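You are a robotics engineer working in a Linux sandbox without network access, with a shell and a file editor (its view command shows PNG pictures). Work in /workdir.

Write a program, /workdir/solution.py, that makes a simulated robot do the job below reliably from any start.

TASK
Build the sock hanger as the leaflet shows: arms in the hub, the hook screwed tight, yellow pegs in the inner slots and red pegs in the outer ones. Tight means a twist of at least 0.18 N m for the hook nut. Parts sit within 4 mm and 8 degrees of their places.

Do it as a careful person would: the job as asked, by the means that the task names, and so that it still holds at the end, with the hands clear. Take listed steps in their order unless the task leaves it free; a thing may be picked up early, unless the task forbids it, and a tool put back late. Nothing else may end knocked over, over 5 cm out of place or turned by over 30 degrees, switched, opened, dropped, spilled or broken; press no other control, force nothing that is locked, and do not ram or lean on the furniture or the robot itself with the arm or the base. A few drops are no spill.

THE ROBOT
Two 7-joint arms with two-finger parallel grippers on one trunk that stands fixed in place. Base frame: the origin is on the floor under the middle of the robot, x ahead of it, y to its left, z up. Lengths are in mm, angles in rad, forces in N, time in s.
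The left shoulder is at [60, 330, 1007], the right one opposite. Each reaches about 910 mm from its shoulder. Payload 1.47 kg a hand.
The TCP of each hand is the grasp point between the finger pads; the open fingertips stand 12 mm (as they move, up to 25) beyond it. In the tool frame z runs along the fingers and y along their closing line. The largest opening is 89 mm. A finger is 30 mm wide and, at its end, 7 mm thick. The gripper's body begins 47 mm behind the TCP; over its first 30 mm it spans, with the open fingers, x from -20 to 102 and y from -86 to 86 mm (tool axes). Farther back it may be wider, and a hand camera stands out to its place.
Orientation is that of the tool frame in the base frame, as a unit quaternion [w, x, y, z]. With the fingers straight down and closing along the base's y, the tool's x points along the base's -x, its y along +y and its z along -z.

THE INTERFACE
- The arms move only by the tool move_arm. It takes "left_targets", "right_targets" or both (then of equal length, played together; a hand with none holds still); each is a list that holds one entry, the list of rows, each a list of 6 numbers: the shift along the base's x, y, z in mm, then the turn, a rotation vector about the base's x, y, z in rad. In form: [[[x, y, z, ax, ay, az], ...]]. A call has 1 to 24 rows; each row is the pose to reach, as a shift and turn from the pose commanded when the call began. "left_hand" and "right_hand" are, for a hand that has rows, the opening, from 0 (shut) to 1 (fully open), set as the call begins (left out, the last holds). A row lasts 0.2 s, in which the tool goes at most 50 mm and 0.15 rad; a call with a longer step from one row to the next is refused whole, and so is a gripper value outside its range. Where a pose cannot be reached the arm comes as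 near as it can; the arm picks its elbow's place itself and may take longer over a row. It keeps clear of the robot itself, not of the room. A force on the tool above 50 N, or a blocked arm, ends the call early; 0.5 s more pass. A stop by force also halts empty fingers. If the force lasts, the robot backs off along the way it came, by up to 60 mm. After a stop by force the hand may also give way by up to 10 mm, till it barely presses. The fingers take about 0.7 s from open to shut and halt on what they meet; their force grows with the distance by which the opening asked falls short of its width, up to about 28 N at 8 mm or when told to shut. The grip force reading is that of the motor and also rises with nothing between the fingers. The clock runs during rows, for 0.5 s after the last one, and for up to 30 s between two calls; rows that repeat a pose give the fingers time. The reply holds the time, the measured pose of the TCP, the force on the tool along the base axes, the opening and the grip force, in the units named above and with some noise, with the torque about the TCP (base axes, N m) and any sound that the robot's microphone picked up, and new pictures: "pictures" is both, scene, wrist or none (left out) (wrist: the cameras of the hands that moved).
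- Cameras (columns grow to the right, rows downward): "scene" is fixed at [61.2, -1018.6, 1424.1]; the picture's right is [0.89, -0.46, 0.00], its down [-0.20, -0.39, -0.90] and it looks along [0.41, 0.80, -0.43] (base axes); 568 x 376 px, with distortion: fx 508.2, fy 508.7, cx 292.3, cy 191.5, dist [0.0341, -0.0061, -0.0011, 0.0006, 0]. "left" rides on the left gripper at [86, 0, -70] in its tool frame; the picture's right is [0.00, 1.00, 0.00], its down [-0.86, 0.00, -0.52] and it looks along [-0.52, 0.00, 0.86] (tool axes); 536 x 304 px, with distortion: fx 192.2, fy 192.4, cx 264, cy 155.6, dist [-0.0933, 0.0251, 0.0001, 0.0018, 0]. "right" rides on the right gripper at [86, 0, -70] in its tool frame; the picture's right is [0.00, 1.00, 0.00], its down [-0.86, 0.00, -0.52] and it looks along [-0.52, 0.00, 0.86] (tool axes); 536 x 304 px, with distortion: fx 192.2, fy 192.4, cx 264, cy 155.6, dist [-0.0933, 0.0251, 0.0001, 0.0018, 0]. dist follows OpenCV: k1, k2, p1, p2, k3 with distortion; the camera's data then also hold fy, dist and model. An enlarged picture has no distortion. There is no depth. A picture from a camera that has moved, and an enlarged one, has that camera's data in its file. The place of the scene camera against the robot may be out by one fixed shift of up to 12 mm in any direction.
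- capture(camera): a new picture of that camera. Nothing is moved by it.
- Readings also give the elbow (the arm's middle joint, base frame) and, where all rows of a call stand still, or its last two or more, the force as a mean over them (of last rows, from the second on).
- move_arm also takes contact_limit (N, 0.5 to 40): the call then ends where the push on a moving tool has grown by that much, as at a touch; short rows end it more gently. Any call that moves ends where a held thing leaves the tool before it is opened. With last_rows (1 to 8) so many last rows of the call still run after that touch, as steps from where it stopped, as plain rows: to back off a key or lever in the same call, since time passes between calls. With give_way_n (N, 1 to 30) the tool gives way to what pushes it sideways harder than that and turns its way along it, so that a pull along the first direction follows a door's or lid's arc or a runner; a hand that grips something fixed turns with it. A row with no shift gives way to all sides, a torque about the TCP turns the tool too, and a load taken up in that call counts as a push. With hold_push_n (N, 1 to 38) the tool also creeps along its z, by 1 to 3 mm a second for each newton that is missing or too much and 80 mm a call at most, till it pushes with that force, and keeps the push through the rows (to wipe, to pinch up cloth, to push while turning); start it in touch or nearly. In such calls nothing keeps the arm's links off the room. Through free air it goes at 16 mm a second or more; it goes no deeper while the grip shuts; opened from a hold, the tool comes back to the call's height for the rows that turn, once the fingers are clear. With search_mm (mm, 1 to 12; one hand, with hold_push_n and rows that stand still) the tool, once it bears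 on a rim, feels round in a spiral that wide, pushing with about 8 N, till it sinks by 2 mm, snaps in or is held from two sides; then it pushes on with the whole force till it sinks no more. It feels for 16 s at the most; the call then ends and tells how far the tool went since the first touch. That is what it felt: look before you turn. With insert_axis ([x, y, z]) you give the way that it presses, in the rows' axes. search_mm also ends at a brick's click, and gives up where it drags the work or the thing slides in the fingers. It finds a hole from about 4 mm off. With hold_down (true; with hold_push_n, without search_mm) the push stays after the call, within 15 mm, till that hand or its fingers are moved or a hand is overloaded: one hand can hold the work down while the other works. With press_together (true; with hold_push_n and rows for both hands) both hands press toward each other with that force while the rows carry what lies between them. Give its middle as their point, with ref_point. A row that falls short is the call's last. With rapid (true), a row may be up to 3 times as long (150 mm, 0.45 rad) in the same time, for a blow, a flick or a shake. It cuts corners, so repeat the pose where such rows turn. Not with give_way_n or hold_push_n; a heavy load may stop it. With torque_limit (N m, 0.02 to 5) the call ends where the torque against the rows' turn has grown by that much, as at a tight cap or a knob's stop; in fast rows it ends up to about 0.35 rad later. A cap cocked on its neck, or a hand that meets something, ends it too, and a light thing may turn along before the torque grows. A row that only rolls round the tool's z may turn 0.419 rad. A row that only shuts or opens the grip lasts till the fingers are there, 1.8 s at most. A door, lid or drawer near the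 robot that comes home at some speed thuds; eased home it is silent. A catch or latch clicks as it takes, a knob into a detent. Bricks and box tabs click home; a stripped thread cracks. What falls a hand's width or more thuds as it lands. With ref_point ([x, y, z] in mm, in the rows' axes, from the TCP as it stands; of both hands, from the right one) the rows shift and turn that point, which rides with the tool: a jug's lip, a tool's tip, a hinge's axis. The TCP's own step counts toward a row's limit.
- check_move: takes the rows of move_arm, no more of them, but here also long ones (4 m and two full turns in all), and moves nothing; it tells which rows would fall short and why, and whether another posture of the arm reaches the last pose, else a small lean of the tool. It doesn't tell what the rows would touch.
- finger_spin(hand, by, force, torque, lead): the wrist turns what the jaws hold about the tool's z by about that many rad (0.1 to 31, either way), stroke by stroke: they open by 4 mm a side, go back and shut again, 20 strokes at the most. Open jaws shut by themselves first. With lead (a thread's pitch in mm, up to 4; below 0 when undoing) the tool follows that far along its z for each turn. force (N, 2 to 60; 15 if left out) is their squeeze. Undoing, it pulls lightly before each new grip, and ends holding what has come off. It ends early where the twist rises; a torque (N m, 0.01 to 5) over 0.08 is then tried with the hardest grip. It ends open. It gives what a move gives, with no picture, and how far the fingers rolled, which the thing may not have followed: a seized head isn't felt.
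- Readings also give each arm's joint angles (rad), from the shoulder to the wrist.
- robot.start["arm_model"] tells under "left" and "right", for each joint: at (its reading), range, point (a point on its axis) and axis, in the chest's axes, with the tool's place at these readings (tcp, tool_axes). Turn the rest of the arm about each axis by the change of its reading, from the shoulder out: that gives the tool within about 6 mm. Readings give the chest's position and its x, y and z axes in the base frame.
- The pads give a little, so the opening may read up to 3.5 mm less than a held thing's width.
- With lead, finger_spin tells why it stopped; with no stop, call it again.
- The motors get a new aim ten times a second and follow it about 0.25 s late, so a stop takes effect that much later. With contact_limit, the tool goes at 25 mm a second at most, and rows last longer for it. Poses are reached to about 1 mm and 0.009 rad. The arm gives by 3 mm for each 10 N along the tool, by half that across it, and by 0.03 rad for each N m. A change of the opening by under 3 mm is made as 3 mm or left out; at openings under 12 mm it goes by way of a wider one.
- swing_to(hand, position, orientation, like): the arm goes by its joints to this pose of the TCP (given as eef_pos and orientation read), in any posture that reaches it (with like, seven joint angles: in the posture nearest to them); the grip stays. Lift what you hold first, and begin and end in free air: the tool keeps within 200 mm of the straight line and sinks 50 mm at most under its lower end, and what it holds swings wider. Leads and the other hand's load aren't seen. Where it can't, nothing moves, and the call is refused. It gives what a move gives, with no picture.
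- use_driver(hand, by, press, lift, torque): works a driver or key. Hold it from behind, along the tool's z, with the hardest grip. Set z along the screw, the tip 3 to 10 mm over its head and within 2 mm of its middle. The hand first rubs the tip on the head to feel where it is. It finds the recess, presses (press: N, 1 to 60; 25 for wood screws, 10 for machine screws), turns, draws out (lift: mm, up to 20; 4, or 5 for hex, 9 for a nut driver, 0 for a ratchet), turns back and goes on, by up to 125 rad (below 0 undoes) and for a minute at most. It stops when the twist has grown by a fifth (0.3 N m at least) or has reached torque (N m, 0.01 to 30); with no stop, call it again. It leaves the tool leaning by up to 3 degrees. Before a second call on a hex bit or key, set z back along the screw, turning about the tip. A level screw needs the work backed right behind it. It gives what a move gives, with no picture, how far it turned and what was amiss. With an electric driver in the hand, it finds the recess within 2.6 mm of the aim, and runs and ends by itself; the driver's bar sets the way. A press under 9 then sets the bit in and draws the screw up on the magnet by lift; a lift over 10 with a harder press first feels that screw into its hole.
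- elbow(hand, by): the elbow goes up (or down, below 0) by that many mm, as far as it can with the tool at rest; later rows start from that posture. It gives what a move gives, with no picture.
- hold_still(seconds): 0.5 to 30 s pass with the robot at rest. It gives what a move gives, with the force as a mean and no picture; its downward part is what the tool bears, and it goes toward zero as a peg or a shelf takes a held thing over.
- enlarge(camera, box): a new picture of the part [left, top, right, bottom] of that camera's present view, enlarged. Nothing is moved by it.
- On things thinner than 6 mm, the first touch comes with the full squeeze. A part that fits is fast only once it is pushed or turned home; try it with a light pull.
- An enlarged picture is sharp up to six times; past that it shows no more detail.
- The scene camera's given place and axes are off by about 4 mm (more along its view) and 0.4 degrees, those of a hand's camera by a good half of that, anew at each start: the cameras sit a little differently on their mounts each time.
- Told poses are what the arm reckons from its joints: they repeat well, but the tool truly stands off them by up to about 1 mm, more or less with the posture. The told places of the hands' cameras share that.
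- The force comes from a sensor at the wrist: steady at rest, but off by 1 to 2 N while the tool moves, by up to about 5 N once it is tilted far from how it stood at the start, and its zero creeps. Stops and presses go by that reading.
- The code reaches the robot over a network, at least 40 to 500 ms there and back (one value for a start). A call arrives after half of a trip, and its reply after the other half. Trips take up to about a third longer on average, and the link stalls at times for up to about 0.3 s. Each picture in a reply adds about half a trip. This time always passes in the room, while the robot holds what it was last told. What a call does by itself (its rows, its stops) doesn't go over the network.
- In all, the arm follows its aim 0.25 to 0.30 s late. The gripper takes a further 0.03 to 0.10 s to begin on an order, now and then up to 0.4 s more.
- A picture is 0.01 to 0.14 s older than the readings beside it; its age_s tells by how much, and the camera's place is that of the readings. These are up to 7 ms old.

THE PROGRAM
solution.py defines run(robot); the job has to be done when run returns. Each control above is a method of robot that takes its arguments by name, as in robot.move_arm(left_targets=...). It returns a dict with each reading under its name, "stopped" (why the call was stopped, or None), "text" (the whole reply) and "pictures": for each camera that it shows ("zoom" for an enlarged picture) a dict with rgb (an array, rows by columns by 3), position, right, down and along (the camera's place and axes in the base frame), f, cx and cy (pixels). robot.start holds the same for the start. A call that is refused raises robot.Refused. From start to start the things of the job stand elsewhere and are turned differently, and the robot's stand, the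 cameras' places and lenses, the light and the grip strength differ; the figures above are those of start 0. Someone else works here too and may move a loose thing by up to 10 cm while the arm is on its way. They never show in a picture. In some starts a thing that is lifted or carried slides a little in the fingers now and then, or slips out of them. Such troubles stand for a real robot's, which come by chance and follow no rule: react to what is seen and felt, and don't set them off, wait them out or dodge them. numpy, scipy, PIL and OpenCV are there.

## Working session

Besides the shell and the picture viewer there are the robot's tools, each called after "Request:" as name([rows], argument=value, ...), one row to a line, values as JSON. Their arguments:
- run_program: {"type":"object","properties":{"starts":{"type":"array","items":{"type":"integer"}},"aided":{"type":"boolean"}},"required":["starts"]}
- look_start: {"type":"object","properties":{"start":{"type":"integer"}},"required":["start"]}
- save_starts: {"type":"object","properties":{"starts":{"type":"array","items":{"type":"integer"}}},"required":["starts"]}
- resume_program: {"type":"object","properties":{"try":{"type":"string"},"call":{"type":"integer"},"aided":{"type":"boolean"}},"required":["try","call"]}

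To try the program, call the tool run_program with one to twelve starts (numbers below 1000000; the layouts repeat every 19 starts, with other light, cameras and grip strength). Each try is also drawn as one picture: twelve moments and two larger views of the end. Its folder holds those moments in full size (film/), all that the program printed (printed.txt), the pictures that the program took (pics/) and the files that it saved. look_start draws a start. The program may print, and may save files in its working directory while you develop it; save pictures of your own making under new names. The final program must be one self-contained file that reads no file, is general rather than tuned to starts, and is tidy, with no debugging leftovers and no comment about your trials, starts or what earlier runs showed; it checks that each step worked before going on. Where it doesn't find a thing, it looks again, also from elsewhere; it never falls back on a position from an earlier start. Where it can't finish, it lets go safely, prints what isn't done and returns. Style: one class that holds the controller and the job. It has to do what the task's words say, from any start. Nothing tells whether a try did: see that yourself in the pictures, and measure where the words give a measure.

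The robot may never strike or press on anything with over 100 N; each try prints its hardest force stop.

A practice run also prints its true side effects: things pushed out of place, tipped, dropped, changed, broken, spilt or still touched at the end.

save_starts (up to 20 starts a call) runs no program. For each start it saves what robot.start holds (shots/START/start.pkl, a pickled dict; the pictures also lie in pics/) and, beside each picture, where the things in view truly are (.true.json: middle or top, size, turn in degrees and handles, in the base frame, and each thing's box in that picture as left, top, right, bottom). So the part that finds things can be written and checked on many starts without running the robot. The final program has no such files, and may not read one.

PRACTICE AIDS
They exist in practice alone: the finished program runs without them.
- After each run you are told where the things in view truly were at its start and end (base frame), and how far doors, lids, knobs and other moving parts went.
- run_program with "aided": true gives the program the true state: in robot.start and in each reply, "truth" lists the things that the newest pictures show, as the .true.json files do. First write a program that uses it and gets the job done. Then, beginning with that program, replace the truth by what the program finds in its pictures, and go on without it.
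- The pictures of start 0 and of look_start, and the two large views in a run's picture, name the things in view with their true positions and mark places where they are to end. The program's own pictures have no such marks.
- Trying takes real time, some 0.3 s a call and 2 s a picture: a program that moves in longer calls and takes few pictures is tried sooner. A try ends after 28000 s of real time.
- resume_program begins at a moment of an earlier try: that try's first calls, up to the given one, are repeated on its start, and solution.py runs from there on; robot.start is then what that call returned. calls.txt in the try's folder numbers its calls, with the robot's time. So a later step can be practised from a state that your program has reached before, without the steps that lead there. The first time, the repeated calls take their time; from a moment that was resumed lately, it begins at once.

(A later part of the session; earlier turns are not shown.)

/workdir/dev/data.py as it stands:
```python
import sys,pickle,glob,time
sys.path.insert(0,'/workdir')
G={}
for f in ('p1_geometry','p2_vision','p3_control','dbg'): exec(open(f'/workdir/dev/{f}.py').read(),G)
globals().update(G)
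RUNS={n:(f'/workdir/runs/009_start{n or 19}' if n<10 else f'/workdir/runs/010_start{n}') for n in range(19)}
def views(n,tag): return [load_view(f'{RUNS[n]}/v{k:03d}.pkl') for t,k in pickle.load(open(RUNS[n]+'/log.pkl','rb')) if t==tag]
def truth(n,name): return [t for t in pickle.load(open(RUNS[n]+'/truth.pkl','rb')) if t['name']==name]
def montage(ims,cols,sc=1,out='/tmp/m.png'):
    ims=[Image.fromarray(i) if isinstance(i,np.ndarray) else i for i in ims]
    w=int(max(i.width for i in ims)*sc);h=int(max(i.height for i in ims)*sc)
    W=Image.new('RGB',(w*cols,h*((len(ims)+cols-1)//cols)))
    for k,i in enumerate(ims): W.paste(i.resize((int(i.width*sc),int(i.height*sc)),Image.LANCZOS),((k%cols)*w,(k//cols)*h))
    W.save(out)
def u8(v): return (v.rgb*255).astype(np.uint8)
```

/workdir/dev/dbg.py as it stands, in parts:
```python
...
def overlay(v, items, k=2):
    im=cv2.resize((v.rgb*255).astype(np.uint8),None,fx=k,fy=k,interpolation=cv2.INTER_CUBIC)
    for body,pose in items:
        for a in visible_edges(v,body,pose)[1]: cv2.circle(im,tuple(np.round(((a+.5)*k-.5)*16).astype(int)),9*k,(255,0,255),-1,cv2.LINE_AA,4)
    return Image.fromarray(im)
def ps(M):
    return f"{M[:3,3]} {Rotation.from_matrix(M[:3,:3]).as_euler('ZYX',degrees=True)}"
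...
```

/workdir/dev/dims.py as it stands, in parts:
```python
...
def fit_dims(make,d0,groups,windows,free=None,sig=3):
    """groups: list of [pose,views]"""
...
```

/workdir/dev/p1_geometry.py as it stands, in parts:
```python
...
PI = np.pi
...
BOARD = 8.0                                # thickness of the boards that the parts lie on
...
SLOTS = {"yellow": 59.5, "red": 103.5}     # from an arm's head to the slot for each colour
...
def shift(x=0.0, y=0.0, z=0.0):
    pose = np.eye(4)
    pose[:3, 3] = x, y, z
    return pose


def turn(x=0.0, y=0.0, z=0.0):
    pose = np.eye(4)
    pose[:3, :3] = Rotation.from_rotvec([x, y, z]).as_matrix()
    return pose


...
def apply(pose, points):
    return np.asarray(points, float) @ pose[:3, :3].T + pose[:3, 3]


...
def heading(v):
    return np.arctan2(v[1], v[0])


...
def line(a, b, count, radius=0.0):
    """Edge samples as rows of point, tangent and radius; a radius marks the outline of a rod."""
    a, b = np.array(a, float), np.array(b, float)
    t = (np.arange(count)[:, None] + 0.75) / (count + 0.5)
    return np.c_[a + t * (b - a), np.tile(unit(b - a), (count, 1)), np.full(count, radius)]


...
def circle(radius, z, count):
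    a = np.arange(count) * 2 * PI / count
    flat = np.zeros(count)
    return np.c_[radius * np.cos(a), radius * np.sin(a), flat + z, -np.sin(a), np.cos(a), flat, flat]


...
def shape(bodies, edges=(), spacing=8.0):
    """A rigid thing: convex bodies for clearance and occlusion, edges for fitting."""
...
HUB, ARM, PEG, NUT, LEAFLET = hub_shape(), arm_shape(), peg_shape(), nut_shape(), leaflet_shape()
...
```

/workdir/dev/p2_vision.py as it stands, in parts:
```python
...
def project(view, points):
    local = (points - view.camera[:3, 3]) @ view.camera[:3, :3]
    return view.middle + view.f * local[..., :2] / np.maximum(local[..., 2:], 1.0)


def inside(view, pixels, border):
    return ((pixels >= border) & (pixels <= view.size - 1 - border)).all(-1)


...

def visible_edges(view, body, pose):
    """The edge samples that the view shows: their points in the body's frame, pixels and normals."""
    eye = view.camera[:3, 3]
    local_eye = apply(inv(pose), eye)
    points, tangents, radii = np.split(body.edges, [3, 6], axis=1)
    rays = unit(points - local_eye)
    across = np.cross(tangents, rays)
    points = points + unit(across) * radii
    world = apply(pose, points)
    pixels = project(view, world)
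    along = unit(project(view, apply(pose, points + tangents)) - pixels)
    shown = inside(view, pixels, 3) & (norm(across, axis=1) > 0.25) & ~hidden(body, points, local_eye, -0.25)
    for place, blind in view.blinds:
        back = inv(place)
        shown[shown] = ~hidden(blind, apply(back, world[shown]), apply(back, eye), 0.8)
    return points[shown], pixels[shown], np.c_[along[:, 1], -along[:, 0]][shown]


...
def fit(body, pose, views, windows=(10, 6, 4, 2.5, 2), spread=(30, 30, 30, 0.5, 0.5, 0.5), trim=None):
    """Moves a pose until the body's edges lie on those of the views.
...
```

```bash
cd /workdir/dev; cat > p2b_search.py <<'E'


# ---------------------------------------------------------------- searching

BINS = 12


def ramp(value, low, high):
    return np.clip((value - low) / (high - low), 0, 1)


def tint(rgb, colour):
    """How surely each pixel has the colour, whatever the brightness."""
    red, green, blue = np.moveaxis(rgb + 0.01, -1, 0)
    cool, pale, lit = green / red, blue / green, ramp(red + green, 0.1, 0.2)
    if colour == "teal":
        return lit * ramp(cool, 1.15, 1.7) * ramp(pale, 0.6, 0.72) * ramp(pale, 1.3, 1.15)
    if colour == "red":
        return lit * ramp(cool, 0.56, 0.42)
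    return lit * ramp(pale, 0.52, 0.4) * ramp(cool, 0.52, 0.62) * ramp(cool, 1.3, 1.15)


def edge_maps(image, threshold, slack):
    """For each direction, how clearly a pixel lies within slack pixels of an edge that faces that way."""
    dx, dy = (np.atleast_3d(cv2.Sobel(image, cv2.CV_32F, *order)) / 8 for order in ((1, 0), (0, 1)))
    doubled = np.square(dx + 1j * dy).sum(2)
    strength = np.sqrt(np.abs(doubled))
    crest = np.maximum(strength - cv2.GaussianBlur(strength, (0, 0), 2), 0) ** 2
    maps = []
    for k in range(BINS):
        aligned = np.maximum(np.cos(np.angle(doubled) - 2 * PI * k / BINS), 0) ** 3
        near = cv2.dilate((aligned * crest / (crest + threshold ** 2)).astype(np.float32), np.ones((slack, slack)))
        maps.append(cv2.GaussianBlur(near, (0, 0), 0.35 * slack) - 0.6 * cv2.GaussianBlur(near, (0, 0), 4 * slack))
    return np.pad(np.round(100 * np.array(maps)).astype(np.int8), ((0, 0), (BORDER, BORDER), (BORDER, BORDER)))


def cast(view, pixel, point, normal):
    """Where a pixel's ray meets the plane through a point."""
    eye, ray = view.camera[:3, 3], view.camera[:3, :3] @ np.r_[(pixel - view.middle) / view.f, 1]
    return eye + ray * ((point - eye) @ normal) / (ray @ normal)


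def slide(view, maps, body, pose, reach, normal=Z):
    """Slides a body's outline over the edge maps, up to reach mm in a plane: the best merit and pose."""
    centre = apply(pose, body.centre)
    _, pixels, normals = visible_edges(view, body, pose, -BORDER / 2)
    if len(pixels) < 12:
        return 0.0, pose
    span = int(min(reach * view.f / norm(centre - view.camera[:3, 3]), BORDER / 2 - 1))
    bins = np.round(heading(normals.T) * BINS / PI).astype(int) % BINS
    columns, rows = (np.round(pixels).astype(int) + BORDER - span).T
    windows = np.lib.stride_tricks.sliding_window_view(maps, (2 * span + 1,) * 2, axis=(1, 2))
    merits = windows[bins, rows, columns].sum(0, dtype=np.int16)
    row, column = np.unravel_index(merits.argmax(), merits.shape)
    found = cast(view, project(view, centre) + (column - span, row - span), centre, normal)
    return merits[row, column] / 100 / (len(pixels) + 10), shift(*(found - centre)) @ pose


def resting(body, rotation, lift=BOARD / 2):
    """The pose of a turned body that lies over the origin."""
    centred = rotation @ shift(*-body.centre)
    return shift(z=lift - apply(centred, body.corners)[:, 2].min()) @ centred


def spun(poses, step, period=360):
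    return [turn(z=np.radians(yaw)) @ pose for pose in poses for yaw in np.arange(0, period, step)]


def sightings(view, kind, table, places=None):
    """The poses at which a view from above seems to show a kind of thing, with their merits."""
    body, found = kind.shape, []
    height = Z * (table + apply(kind.rests[0], body.centre)[2])

    def best_at(place, reach):
        return max((slide(view, maps, body, shift(*place[:2], table) @ rest, reach) for rest in kind.rests), key=FIRST)

    if kind.colour is None:
        maps = edge_maps(view.image, 0.12 * view.threshold, 3)
        rough = sorted((best_at(place, 58) for place in places), key=FIRST, reverse=True)
        return [best_at(apply(pose, body.centre), 20) for _, pose in rough[:3]]
    mask = tint(view.rgb, kind.colour)
    maps = edge_maps(cv2.GaussianBlur(mask, (0, 0), 0.7), 0.03, 3)
    for _ in range(14):
        _, peak, _, pixel = cv2.minMaxLoc(cv2.GaussianBlur(mask, (0, 0), 3))
        if peak < 0.6:
            break
        merit, pose = best_at(cast(view, np.array(pixel), height, Z), kind.reach)
        found.append((merit, pose))
        cv2.circle(mask, pixel, 10, 0, -1)
        if merit > 0.3:
            hull = cv2.convexHull(project(view, apply(pose, body.corners)).round().astype(np.int32))
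            cv2.fillConvexPoly(mask, hull, 0)
            cv2.polylines(mask, [hull], True, 0, 5)
    return found


BORDER = 260
FIRST = lambda pair: pair[0]
LEVEL = np.eye(4)
KINDS = {
    "hub": Record(shape=HUB, colour=None, rests=spun([resting(HUB, LEVEL, 0)], 10, 90)),
    "nut": Record(shape=NUT, colour=None, rests=spun([resting(NUT, turn(y=-PI / 2))] + [
        resting(NUT, turn(y=-1.9) @ turn(z=s * PI / 2), 2) for s in (1, -1)], 9)),
    "arm": Record(shape=ARM, colour="teal", reach=60, rests=spun([resting(ARM, turn(x=a)) for a in (0, PI / 2)], 6)),
    **{colour: Record(shape=PEG, colour=colour, reach=25, rests=spun([resting(PEG, LEVEL, BOARD)], 12, 180))
       for colour in SLOTS}}
E
python - <<'E'
s=open('p2_vision.py').read()
s=s.replace("def visible_edges(view, body, pose):","def visible_edges(view, body, pose, border=3):").replace("inside(view, pixels, 3) &","inside(view, pixels, border) &")
open('p2_vision.py','w').write(s)
s=open('data.py').read()
s=s.replace("'p2_vision',","'p2_vision','p2b_search',")
open('data.py','w').write(s)
E
cat > t_detect.py <<'E'
from data import *
import sys
from multiprocessing import Pool
NAME={'hub':'sock hanger hub','nut':'hook nut','arm':'hanger arm','red':'hanger peg','yellow':'hanger peg'}
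def one(a):
    n,name=a; kind=KINDS[name]; t0=time.time(); S=[]
    for v in views(n,'survey'):
        y=v.camera[1,3]; places=[(x,y+d) for x in range(310,830,100) for d in(-100,0,100)]
        S+=[(m,p,v) for m,p in sightings(v,kind,740,places)]
    S.sort(key=FIRST,reverse=True); keep=[]
    for m,p,v in S:
        c=apply(p,kind.shape.centre)
        if all(norm(c-k[1])>(25 if name!='nut' else 60) for k in keep): keep.append((m,c,p,v))
    T=np.array([t['centre'] for t in truth(n,NAME[name])]); out=[]
    for m,c,p,v in keep[:len(T)//(2 if len(T)==8 else 1)+2]:
        e=norm((T-c)[:,:2],axis=1).min(); r=fit(kind.shape,p,[v],windows=(4,3,2,2),spread=(4,4,4,.1,.1,.1))
        out.append(f"{m:.2f}/{r.score:.2f}({e:.0f})")
    return f"{n} {name} {time.time()-t0:.1f}s "+' '.join(out)
if __name__=='__main__':
    cv2.setNumThreads(1)
    with Pool(2) as P:
        for l in P.map(one,[(n,k) for k in sys.argv[1:] for n in range(19)]): print(l)
E
OMP_NUM_THREADS=1 python t_detect.py hub nut arm yellow red
```

```text
0 hub 1.6s 0.57/0.88(1) 0.23/0.37(306) 0.22/0.28(305)
1 hub 1.5s 0.62/0.84(2) 0.20/0.29(321) 0.18/0.31(279)
2 hub 1.5s 0.59/0.89(3) 0.20/0.30(200) 0.20/0.35(331)
3 hub 1.4s 0.58/0.83(2) 0.22/0.17(407) 0.21/0.20(414)
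4 hub 1.5s 0.54/0.83(2) 0.18/0.28(301) 0.18/0.28(251)
5 hub 1.5s 0.61/0.89(1) 0.22/0.27(408) 0.22/0.22(342)
6 hub 1.5s 0.66/0.94(2) 0.23/0.37(343) 0.22/0.32(357)
7 hub 1.5s 0.60/0.93(5) 0.20/0.31(246) 0.19/0.30(242)
8 hub 1.5s 0.60/0.84(3) 0.19/0.30(473) 0.18/0.33(164)
9 hub 1.5s 0.62/0.89(3) 0.23/0.24(432) 0.21/0.28(386)
10 hub 1.5s 0.63/0.92(4) 0.24/0.51(403) 0.23/0.49(345)
11 hub 1.5s 0.68/0.96(3) 0.20/0.41(184) 0.19/0.36(305)
12 hub 1.5s 0.57/0.90(4) 0.20/0.27(279) 0.20/0.20(380)
13 hub 1.4s 0.58/0.91(3) 0.23/0.49(389) 0.19/0.26(655)
14 hub 1.4s 0.58/0.90(3) 0.23/0.48(348) 0.20/0.31(184)
15 hub 1.4s 0.60/0.84(2) 0.20/0.27(260) 0.19/0.34(328)
16 hub 1.4s 0.65/0.94(5) 0.22/0.30(259) 0.20/0.32(284)
17 hub 1.4s 0.61/0.83(4) 0.21/0.20(491) 0.21/0.28(294)
18 hub 1.4s 0.62/0.90(5) 0.22/0.25(417) 0.20/0.40(161)
0 nut 7.2s 0.59/0.79(7) 0.44/0.72(222) 0.40/0.70(576)
1 nut 7.0s 0.62/0.82(3) 0.39/0.45(109) 0.38/0.36(415)
2 nut 6.9s 0.48/0.75(3) 0.41/0.58(682) 0.41/0.58(621)
3 nut 6.9s 0.58/0.79(3) 0.44/0.59(477) 0.41/0.55(450)
4 nut 7.0s 0.50/0.83(3) 0.44/0.66(640) 0.38/0.56(535)
5 nut 7.0s 0.47/0.75(1) 0.43/0.66(191) 0.39/0.58(508)
6 nut 6.9s 0.44/0.71(4) 0.38/0.60(480) 0.37/0.61(455)
7 nut 6.9s 0.48/0.71(5) 0.39/0.50(924) 0.36/0.73(65)
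8 nut 7.0s 0.61/0.83(2) 0.37/0.46(690) 0.36/0.63(274)
9 nut 7.2s 0.49/0.79(4) 0.44/0.65(534) 0.43/0.78(557)
10 nut 7.2s 0.48/0.74(4) 0.38/0.63(105) 0.35/0.48(278)
11 nut 7.1s 0.50/0.77(6) 0.39/0.51(497) 0.38/0.59(455)
12 nut 7.3s 0.59/0.71(4) 0.40/0.56(226) 0.37/0.33(711)
13 nut 7.2s 0.54/0.80(6) 0.39/0.65(179) 0.39/0.40(373)
14 nut 7.1s 0.50/0.77(1) 0.40/0.62(116) 0.36/0.45(247)
15 nut 7.0s 0.61/0.89(1) 0.38/0.61(448) 0.36/0.38(204)
16 nut 6.8s 0.50/0.80(6) 0.43/0.79(508) 0.43/0.66(470)
17 nut 7.2s 0.41/0.58(173) 0.41/0.59(206) 0.39/0.55(8)
18 nut 7.2s 0.49/0.75(4) 0.42/0.51(357) 0.39/0.39(671)
0 arm 1.3s 0.57/0.81(3) 0.51/0.92(1) 0.50/0.94(3) 0.43/0.75(2) 0.18/0.49(271) 0.16/0.38(255)
1 arm 1.2s 0.51/0.91(1) 0.46/0.78(1) 0.46/0.81(3) 0.41/0.82(2) 0.18/0.36(291)
2 arm 1.6s 0.57/0.89(4) 0.51/0.93(3) 0.42/0.90(5) 0.39/0.88(4) 0.24/0.45(332) 0.14/0.48(230)
3 arm 1.2s 0.51/0.93(2) 0.51/0.92(2) 0.50/0.80(2) 0.44/0.82(4) 0.35/0.66(38) 0.13/0.50(321)
4 arm 1.3s 0.56/0.92(2) 0.51/0.87(1) 0.42/0.56(2) 0.37/0.90(2) 0.37/0.68(32) 0.24/0.37(425)
5 arm 1.1s 0.53/0.79(2) 0.51/0.91(1) 0.51/0.93(2) 0.45/0.85(2) 0.19/0.35(346) 0.18/0.46(320)
6 arm 1.7s 0.58/0.96(2) 0.50/0.95(2) 0.46/0.96(2) 0.45/0.83(2) 0.18/0.38(374) 0.18/0.35(397)
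7 arm 1.3s 0.61/0.88(5) 0.59/0.92(1) 0.59/0.97(6) 0.40/0.86(10) 0.19/0.45(249) 0.19/0.45(283)
8 arm 1.4s 0.55/0.91(5) 0.54/0.85(2) 0.52/0.87(5) 0.48/0.85(4) 0.18/0.30(299) 0.16/0.40(267)
9 arm 0.9s 0.49/0.93(2) 0.47/0.93(2) 0.40/0.83(9) 0.39/0.91(4)
10 arm 1.5s 0.58/0.92(2) 0.58/0.96(3) 0.58/0.92(3) 0.53/0.91(4) 0.28/0.53(265) 0.16/0.46(246)
11 arm 1.6s 0.61/0.95(4) 0.58/0.95(3) 0.53/0.89(2) 0.51/0.88(3) 0.32/0.54(314) 0.24/0.39(60)
12 arm 1.1s 0.56/0.94(4) 0.54/0.84(5) 0.48/0.91(5) 0.42/0.92(5) 0.21/0.42(216) 0.19/0.42(244)
13 arm 1.7s 0.56/0.86(1) 0.54/0.97(3) 0.43/0.91(3) 0.41/0.93(2) 0.23/0.31(47) 0.21/0.38(387)
14 arm 1.6s 0.58/0.86(5) 0.55/0.88(5) 0.50/0.90(6) 0.41/0.90(5) 0.22/0.52(402) 0.20/0.43(295)
15 arm 1.2s 0.57/0.94(2) 0.56/0.92(1) 0.51/0.79(2) 0.41/0.73(1) 0.19/0.40(58) 0.19/0.41(282)
16 arm 1.6s 0.55/0.94(4) 0.53/0.93(4) 0.49/0.96(5) 0.31/0.63(254) 0.30/0.72(5) 0.20/0.51(224)
17 arm 1.0s 0.53/0.84(3) 0.48/0.84(4) 0.47/0.84(3) 0.30/0.55(11) 0.17/0.32(356) 0.16/0.37(321)
18 arm 1.2s 0.59/0.94(2) 0.52/0.83(5) 0.51/0.84(4) 0.41/0.80(6) 0.18/0.35(354) 0.16/0.41(308)
0 yellow 0.4s 0.59/0.79(6) 0.53/0.88(5) 0.49/0.73(6) 0.46/0.83(5) 0.32/0.54(245) 0.25/0.44(235)
1 yellow 0.4s 0.46/0.60(3) 0.45/0.68(3) 0.34/0.65(3) 0.33/0.44(244) 0.32/0.61(1) 0.25/0.49(236)
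2 yellow 0.4s 0.41/0.63(3) 0.39/0.69(3) 0.37/0.65(2) 0.36/0.74(3) 0.31/0.78(205) 0.23/0.37(226)
3 yellow 0.4s 0.57/0.96(5) 0.53/0.89(3) 0.45/0.79(5) 0.40/0.75(4) 0.37/0.53(205) 0.30/0.57(201)
4 yellow 0.4s 0.40/0.79(2) 0.40/0.63(1) 0.38/0.67(2) 0.34/0.73(1) 0.33/0.79(197) 0.31/0.87(202)
5 yellow 0.4s 0.59/0.87(1) 0.56/0.90(1) 0.52/0.77(2) 0.48/0.80(2) 0.29/0.45(205) 0.23/0.44(206)
6 yellow 0.4s 0.59/0.96(5) 0.55/0.76(4) 0.52/0.89(3) 0.44/0.70(4) 0.33/0.58(227) 0.26/0.62(383)
7 yellow 0.4s 0.44/0.84(2) 0.38/0.81(5) 0.31/0.64(3) 0.31/0.54(218) 0.29/0.58(356) 0.26/0.76(1)
8 yellow 0.4s 0.56/0.93(3) 0.55/0.83(1) 0.40/0.80(2) 0.39/0.65(3) 0.29/0.53(213) 0.22/0.39(226)
9 yellow 0.4s 0.55/0.86(6) 0.50/0.84(6) 0.49/0.80(6) 0.47/0.84(6) 0.31/0.53(233) 0.26/0.43(221)
10 yellow 0.5s 0.57/0.96(3) 0.56/0.73(1) 0.47/0.76(3) 0.46/0.72(3) 0.36/0.54(204) 0.34/0.56(201)
11 yellow 0.4s 0.40/0.72(4) 0.37/0.87(5) 0.29/0.67(3) 0.27/0.49(226) 0.26/0.42(226) 0.25/0.53(17)
12 yellow 0.4s 0.50/0.64(1) 0.50/0.79(2) 0.37/0.78(0) 0.33/0.65(2) 0.32/0.49(210) 0.31/0.37(211)
13 yellow 0.4s 0.41/0.78(3) 0.40/0.73(3) 0.38/0.86(207) 0.38/0.70(3) 0.34/0.83(206) 0.32/0.71(2)
14 yellow 0.4s 0.35/0.61(4) 0.35/0.53(3) 0.34/0.66(4) 0.33/0.75(211) 0.33/0.78(212) 0.31/0.61(2)
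15 yellow 0.4s 0.50/0.57(3) 0.48/0.86(3) 0.32/0.50(215) 0.30/0.68(3) 0.29/0.66(2) 0.29/0.40(223)
16 yellow 0.4s 0.45/0.75(6) 0.42/0.70(9) 0.35/0.74(6) 0.32/0.63(215) 0.31/0.60(5) 0.29/0.41(221)
17 yellow 0.4s 0.51/0.77(4) 0.50/0.86(3) 0.44/0.76(4) 0.36/0.76(6) 0.16/0.33(207) 0.14/0.39(352)
18 yellow 0.4s 0.56/0.89(5) 0.52/0.89(4) 0.44/0.75(4) 0.43/0.75(4) 0.31/0.58(203) 0.30/0.44(206)
0 red 0.4s 0.61/0.98(5) 0.56/0.81(5) 0.51/0.88(6) 0.51/0.95(5) 0.33/0.56(245) 0.32/0.53(234)
1 red 0.4s 0.44/0.77(3) 0.37/0.78(3) 0.36/0.60(4) 0.31/0.51(277) 0.28/0.42(245) 0.27/0.74(3)
2 red 0.4s 0.42/0.75(3) 0.39/0.67(1) 0.39/0.75(2) 0.36/0.77(4) 0.36/0.73(226) 0.26/0.69(220)
3 red 0.4s 0.60/0.98(5) 0.45/0.91(4) 0.42/0.77(4) 0.37/0.77(2) 0.31/0.43(214) 0.30/0.47(237)
4 red 0.4s 0.39/0.76(2) 0.38/0.74(2) 0.38/0.65(2) 0.37/0.65(1) 0.25/0.67(199) 0.23/0.51(215)
5 red 0.4s 0.58/0.94(1) 0.57/0.95(0) 0.50/0.82(2) 0.48/0.74(2) 0.32/0.50(219) 0.31/0.47(212)
6 red 0.4s 0.60/0.97(4) 0.51/0.88(4) 0.48/0.75(5) 0.47/0.86(3) 0.32/0.47(244) 0.31/0.52(241)
7 red 0.4s 0.42/0.84(1) 0.32/0.53(232) 0.30/0.67(4) 0.26/0.59(1) 0.25/0.48(338) 0.24/0.57(221)
8 red 0.4s 0.58/0.98(2) 0.51/0.72(2) 0.49/0.86(4) 0.38/0.60(2) 0.32/0.54(206) 0.28/0.48(218)
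9 red 0.4s 0.61/0.99(6) 0.58/0.96(6) 0.51/0.89(6) 0.41/0.71(5) 0.32/0.56(236) 0.31/0.49(239)
10 red 0.4s 0.63/0.98(3) 0.49/0.85(2) 0.46/0.70(2) 0.42/0.84(3) 0.26/0.54(455) 0.25/0.36(229)
11 red 0.5s 0.40/0.81(3) 0.36/0.63(5) 0.29/0.57(465) 0.28/0.47(3) 0.28/0.69(6) 0.25/0.51(375)
12 red 0.4s 0.47/0.89(2) 0.41/0.77(2) 0.39/0.65(2) 0.34/0.56(0) 0.30/0.51(220) 0.24/0.53(215)
13 red 0.4s 0.41/0.79(3) 0.36/0.74(3) 0.36/0.62(4) 0.35/0.76(4) 0.34/0.87(212) 0.26/0.52(402)
14 red 0.4s 0.34/0.72(3) 0.34/0.57(3) 0.34/0.76(214) 0.32/0.61(3) 0.27/0.66(2) 0.27/0.52(433)
15 red 0.4s 0.49/0.87(3) 0.36/0.73(3) 0.35/0.61(3) 0.32/0.53(3) 0.31/0.50(215) 0.24/0.52(238)
16 red 0.5s 0.50/0.87(8) 0.49/0.92(5) 0.38/0.64(7) 0.33/0.73(5) 0.28/0.53(471) 0.27/0.48(377)
17 red 0.4s 0.52/0.92(2) 0.52/0.81(4) 0.46/0.89(2) 0.38/0.79(6) 0.32/0.40(212) 0.30/0.44(232)
18 red 0.5s 0.58/0.79(3) 0.58/0.97(4) 0.54/0.79(3) 0.52/0.89(6) 0.33/0.42(211) 0.28/0.45(234)
```

```bash
cd /workdir/dev; python - <<'E'
from data import *
ims=[]
for n,c,yaw in ((4,(740,115),3),(8,(845,113),-1),(14,(740,220),0)):
    P=shift(*c,740)@turn(z=np.radians(yaw))@shift(-96.5)
    ims+=[overlay(v,[(LEAFLET,P)],1) for v in views(n,'full')[:3]]
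montage(ims,3,1)
E
```

```text
(no output)
```

View /tmp/m.png

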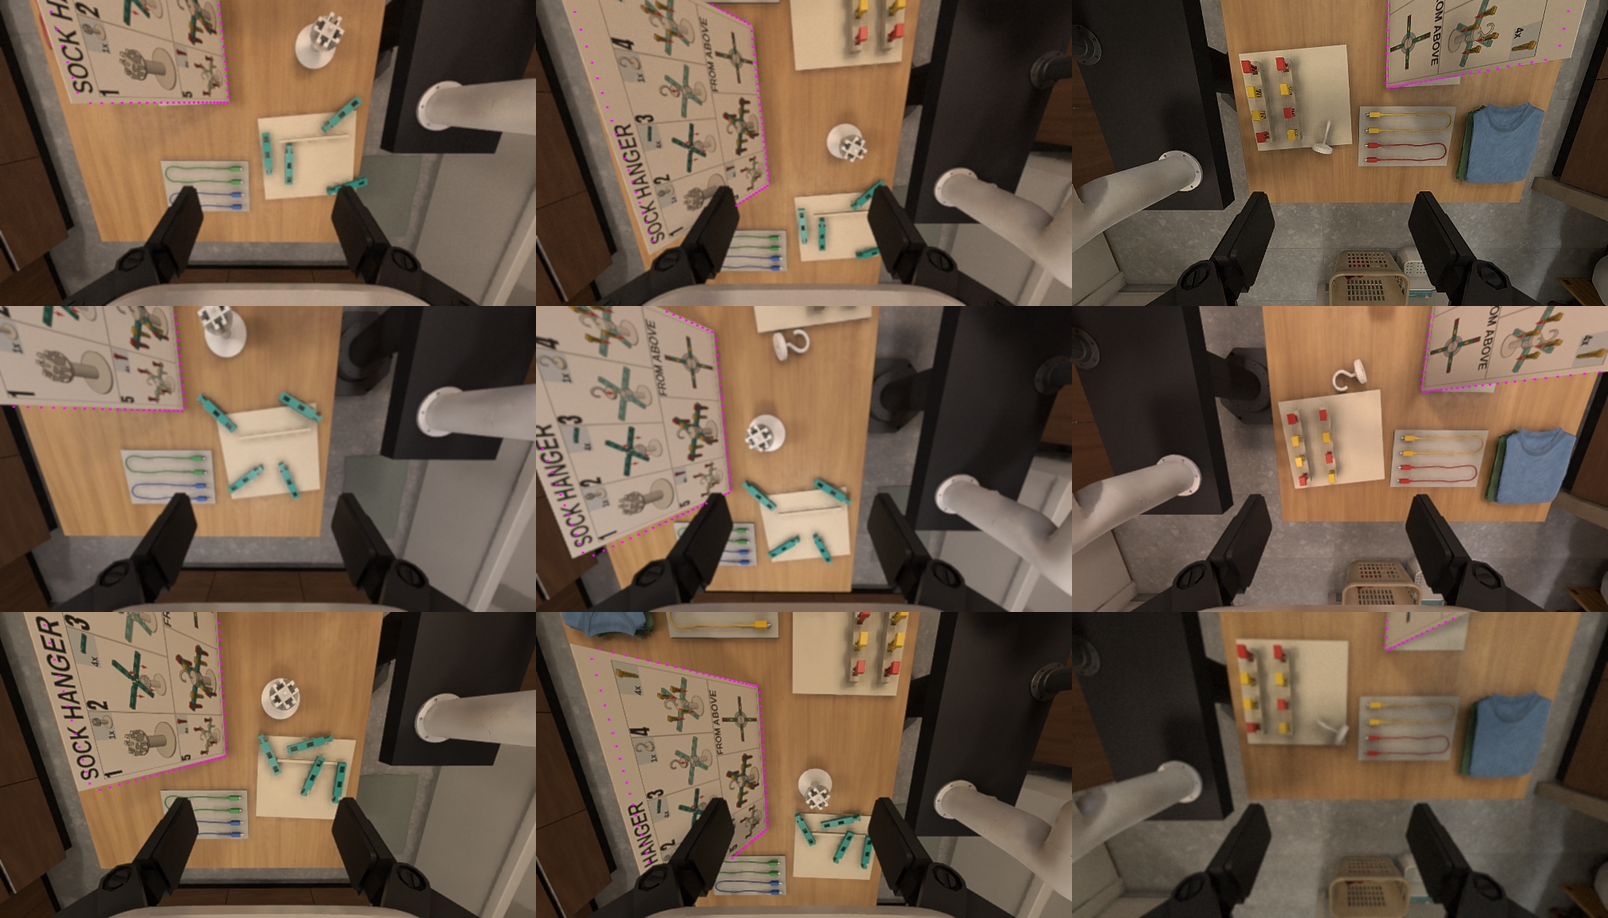

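```bash
cd /workdir/dev; python - <<'E'
from dims import *
def mk(d):
    x,z,w,z0=d
    corners = [(0, -w, z0), (0, w, z0), (x, w, z), (x, -w, z)]
    edges = [line(a, b, 24) for a, b in zip(corners, corners[1:] + corners[:1])]
    return shape([np.array(corners + [(193, -210, 0), (193, 210, 0)], float)], edges, 80.0)
groups=[]
for n,c,yaw in ((4,(740,115),3),(8,(845,113),-1),(14,(740,220),0)):
    P=shift(*c,740)@turn(z=np.radians(yaw))@shift(-96.5); groups.append([P,views(n,'full')[:3],P[:3,3].copy(),(0,0,0)])
d=fit_dims(mk,(160,265,210,2),groups,(14,10,6,4,3),sig=30)
for g in groups: print(ps(g[0]),g[2])
B=mk(d); montage([overlay(g[1][1],[(B,g[0])],1) for g in groups],3,1)
E
```

```text
14 [149.7  268.74 209.64   3.25] 0.3892425189394365
10 [145.33 270.62 209.49   5.27] 0.35419767240739475
6 [153.56 266.61 209.11   9.45] 0.29686411462495715
4 [167.11 258.35 208.89  10.38] 0.2684986623257591
3 [174.31 253.68 208.79  10.76] 0.257950954393569
[640.82 110.74 738.41] [ 2.61 -0.06 -0.08] [643.63 109.95 740.  ]
[748.17 112.94 740.73] [-1.96 -5.22 -0.84] [748.51 114.68 740.  ]
[645.05 217.77 740.89] [-0.3  -6.24 -0.44] [643.5 220.  740. ]
```

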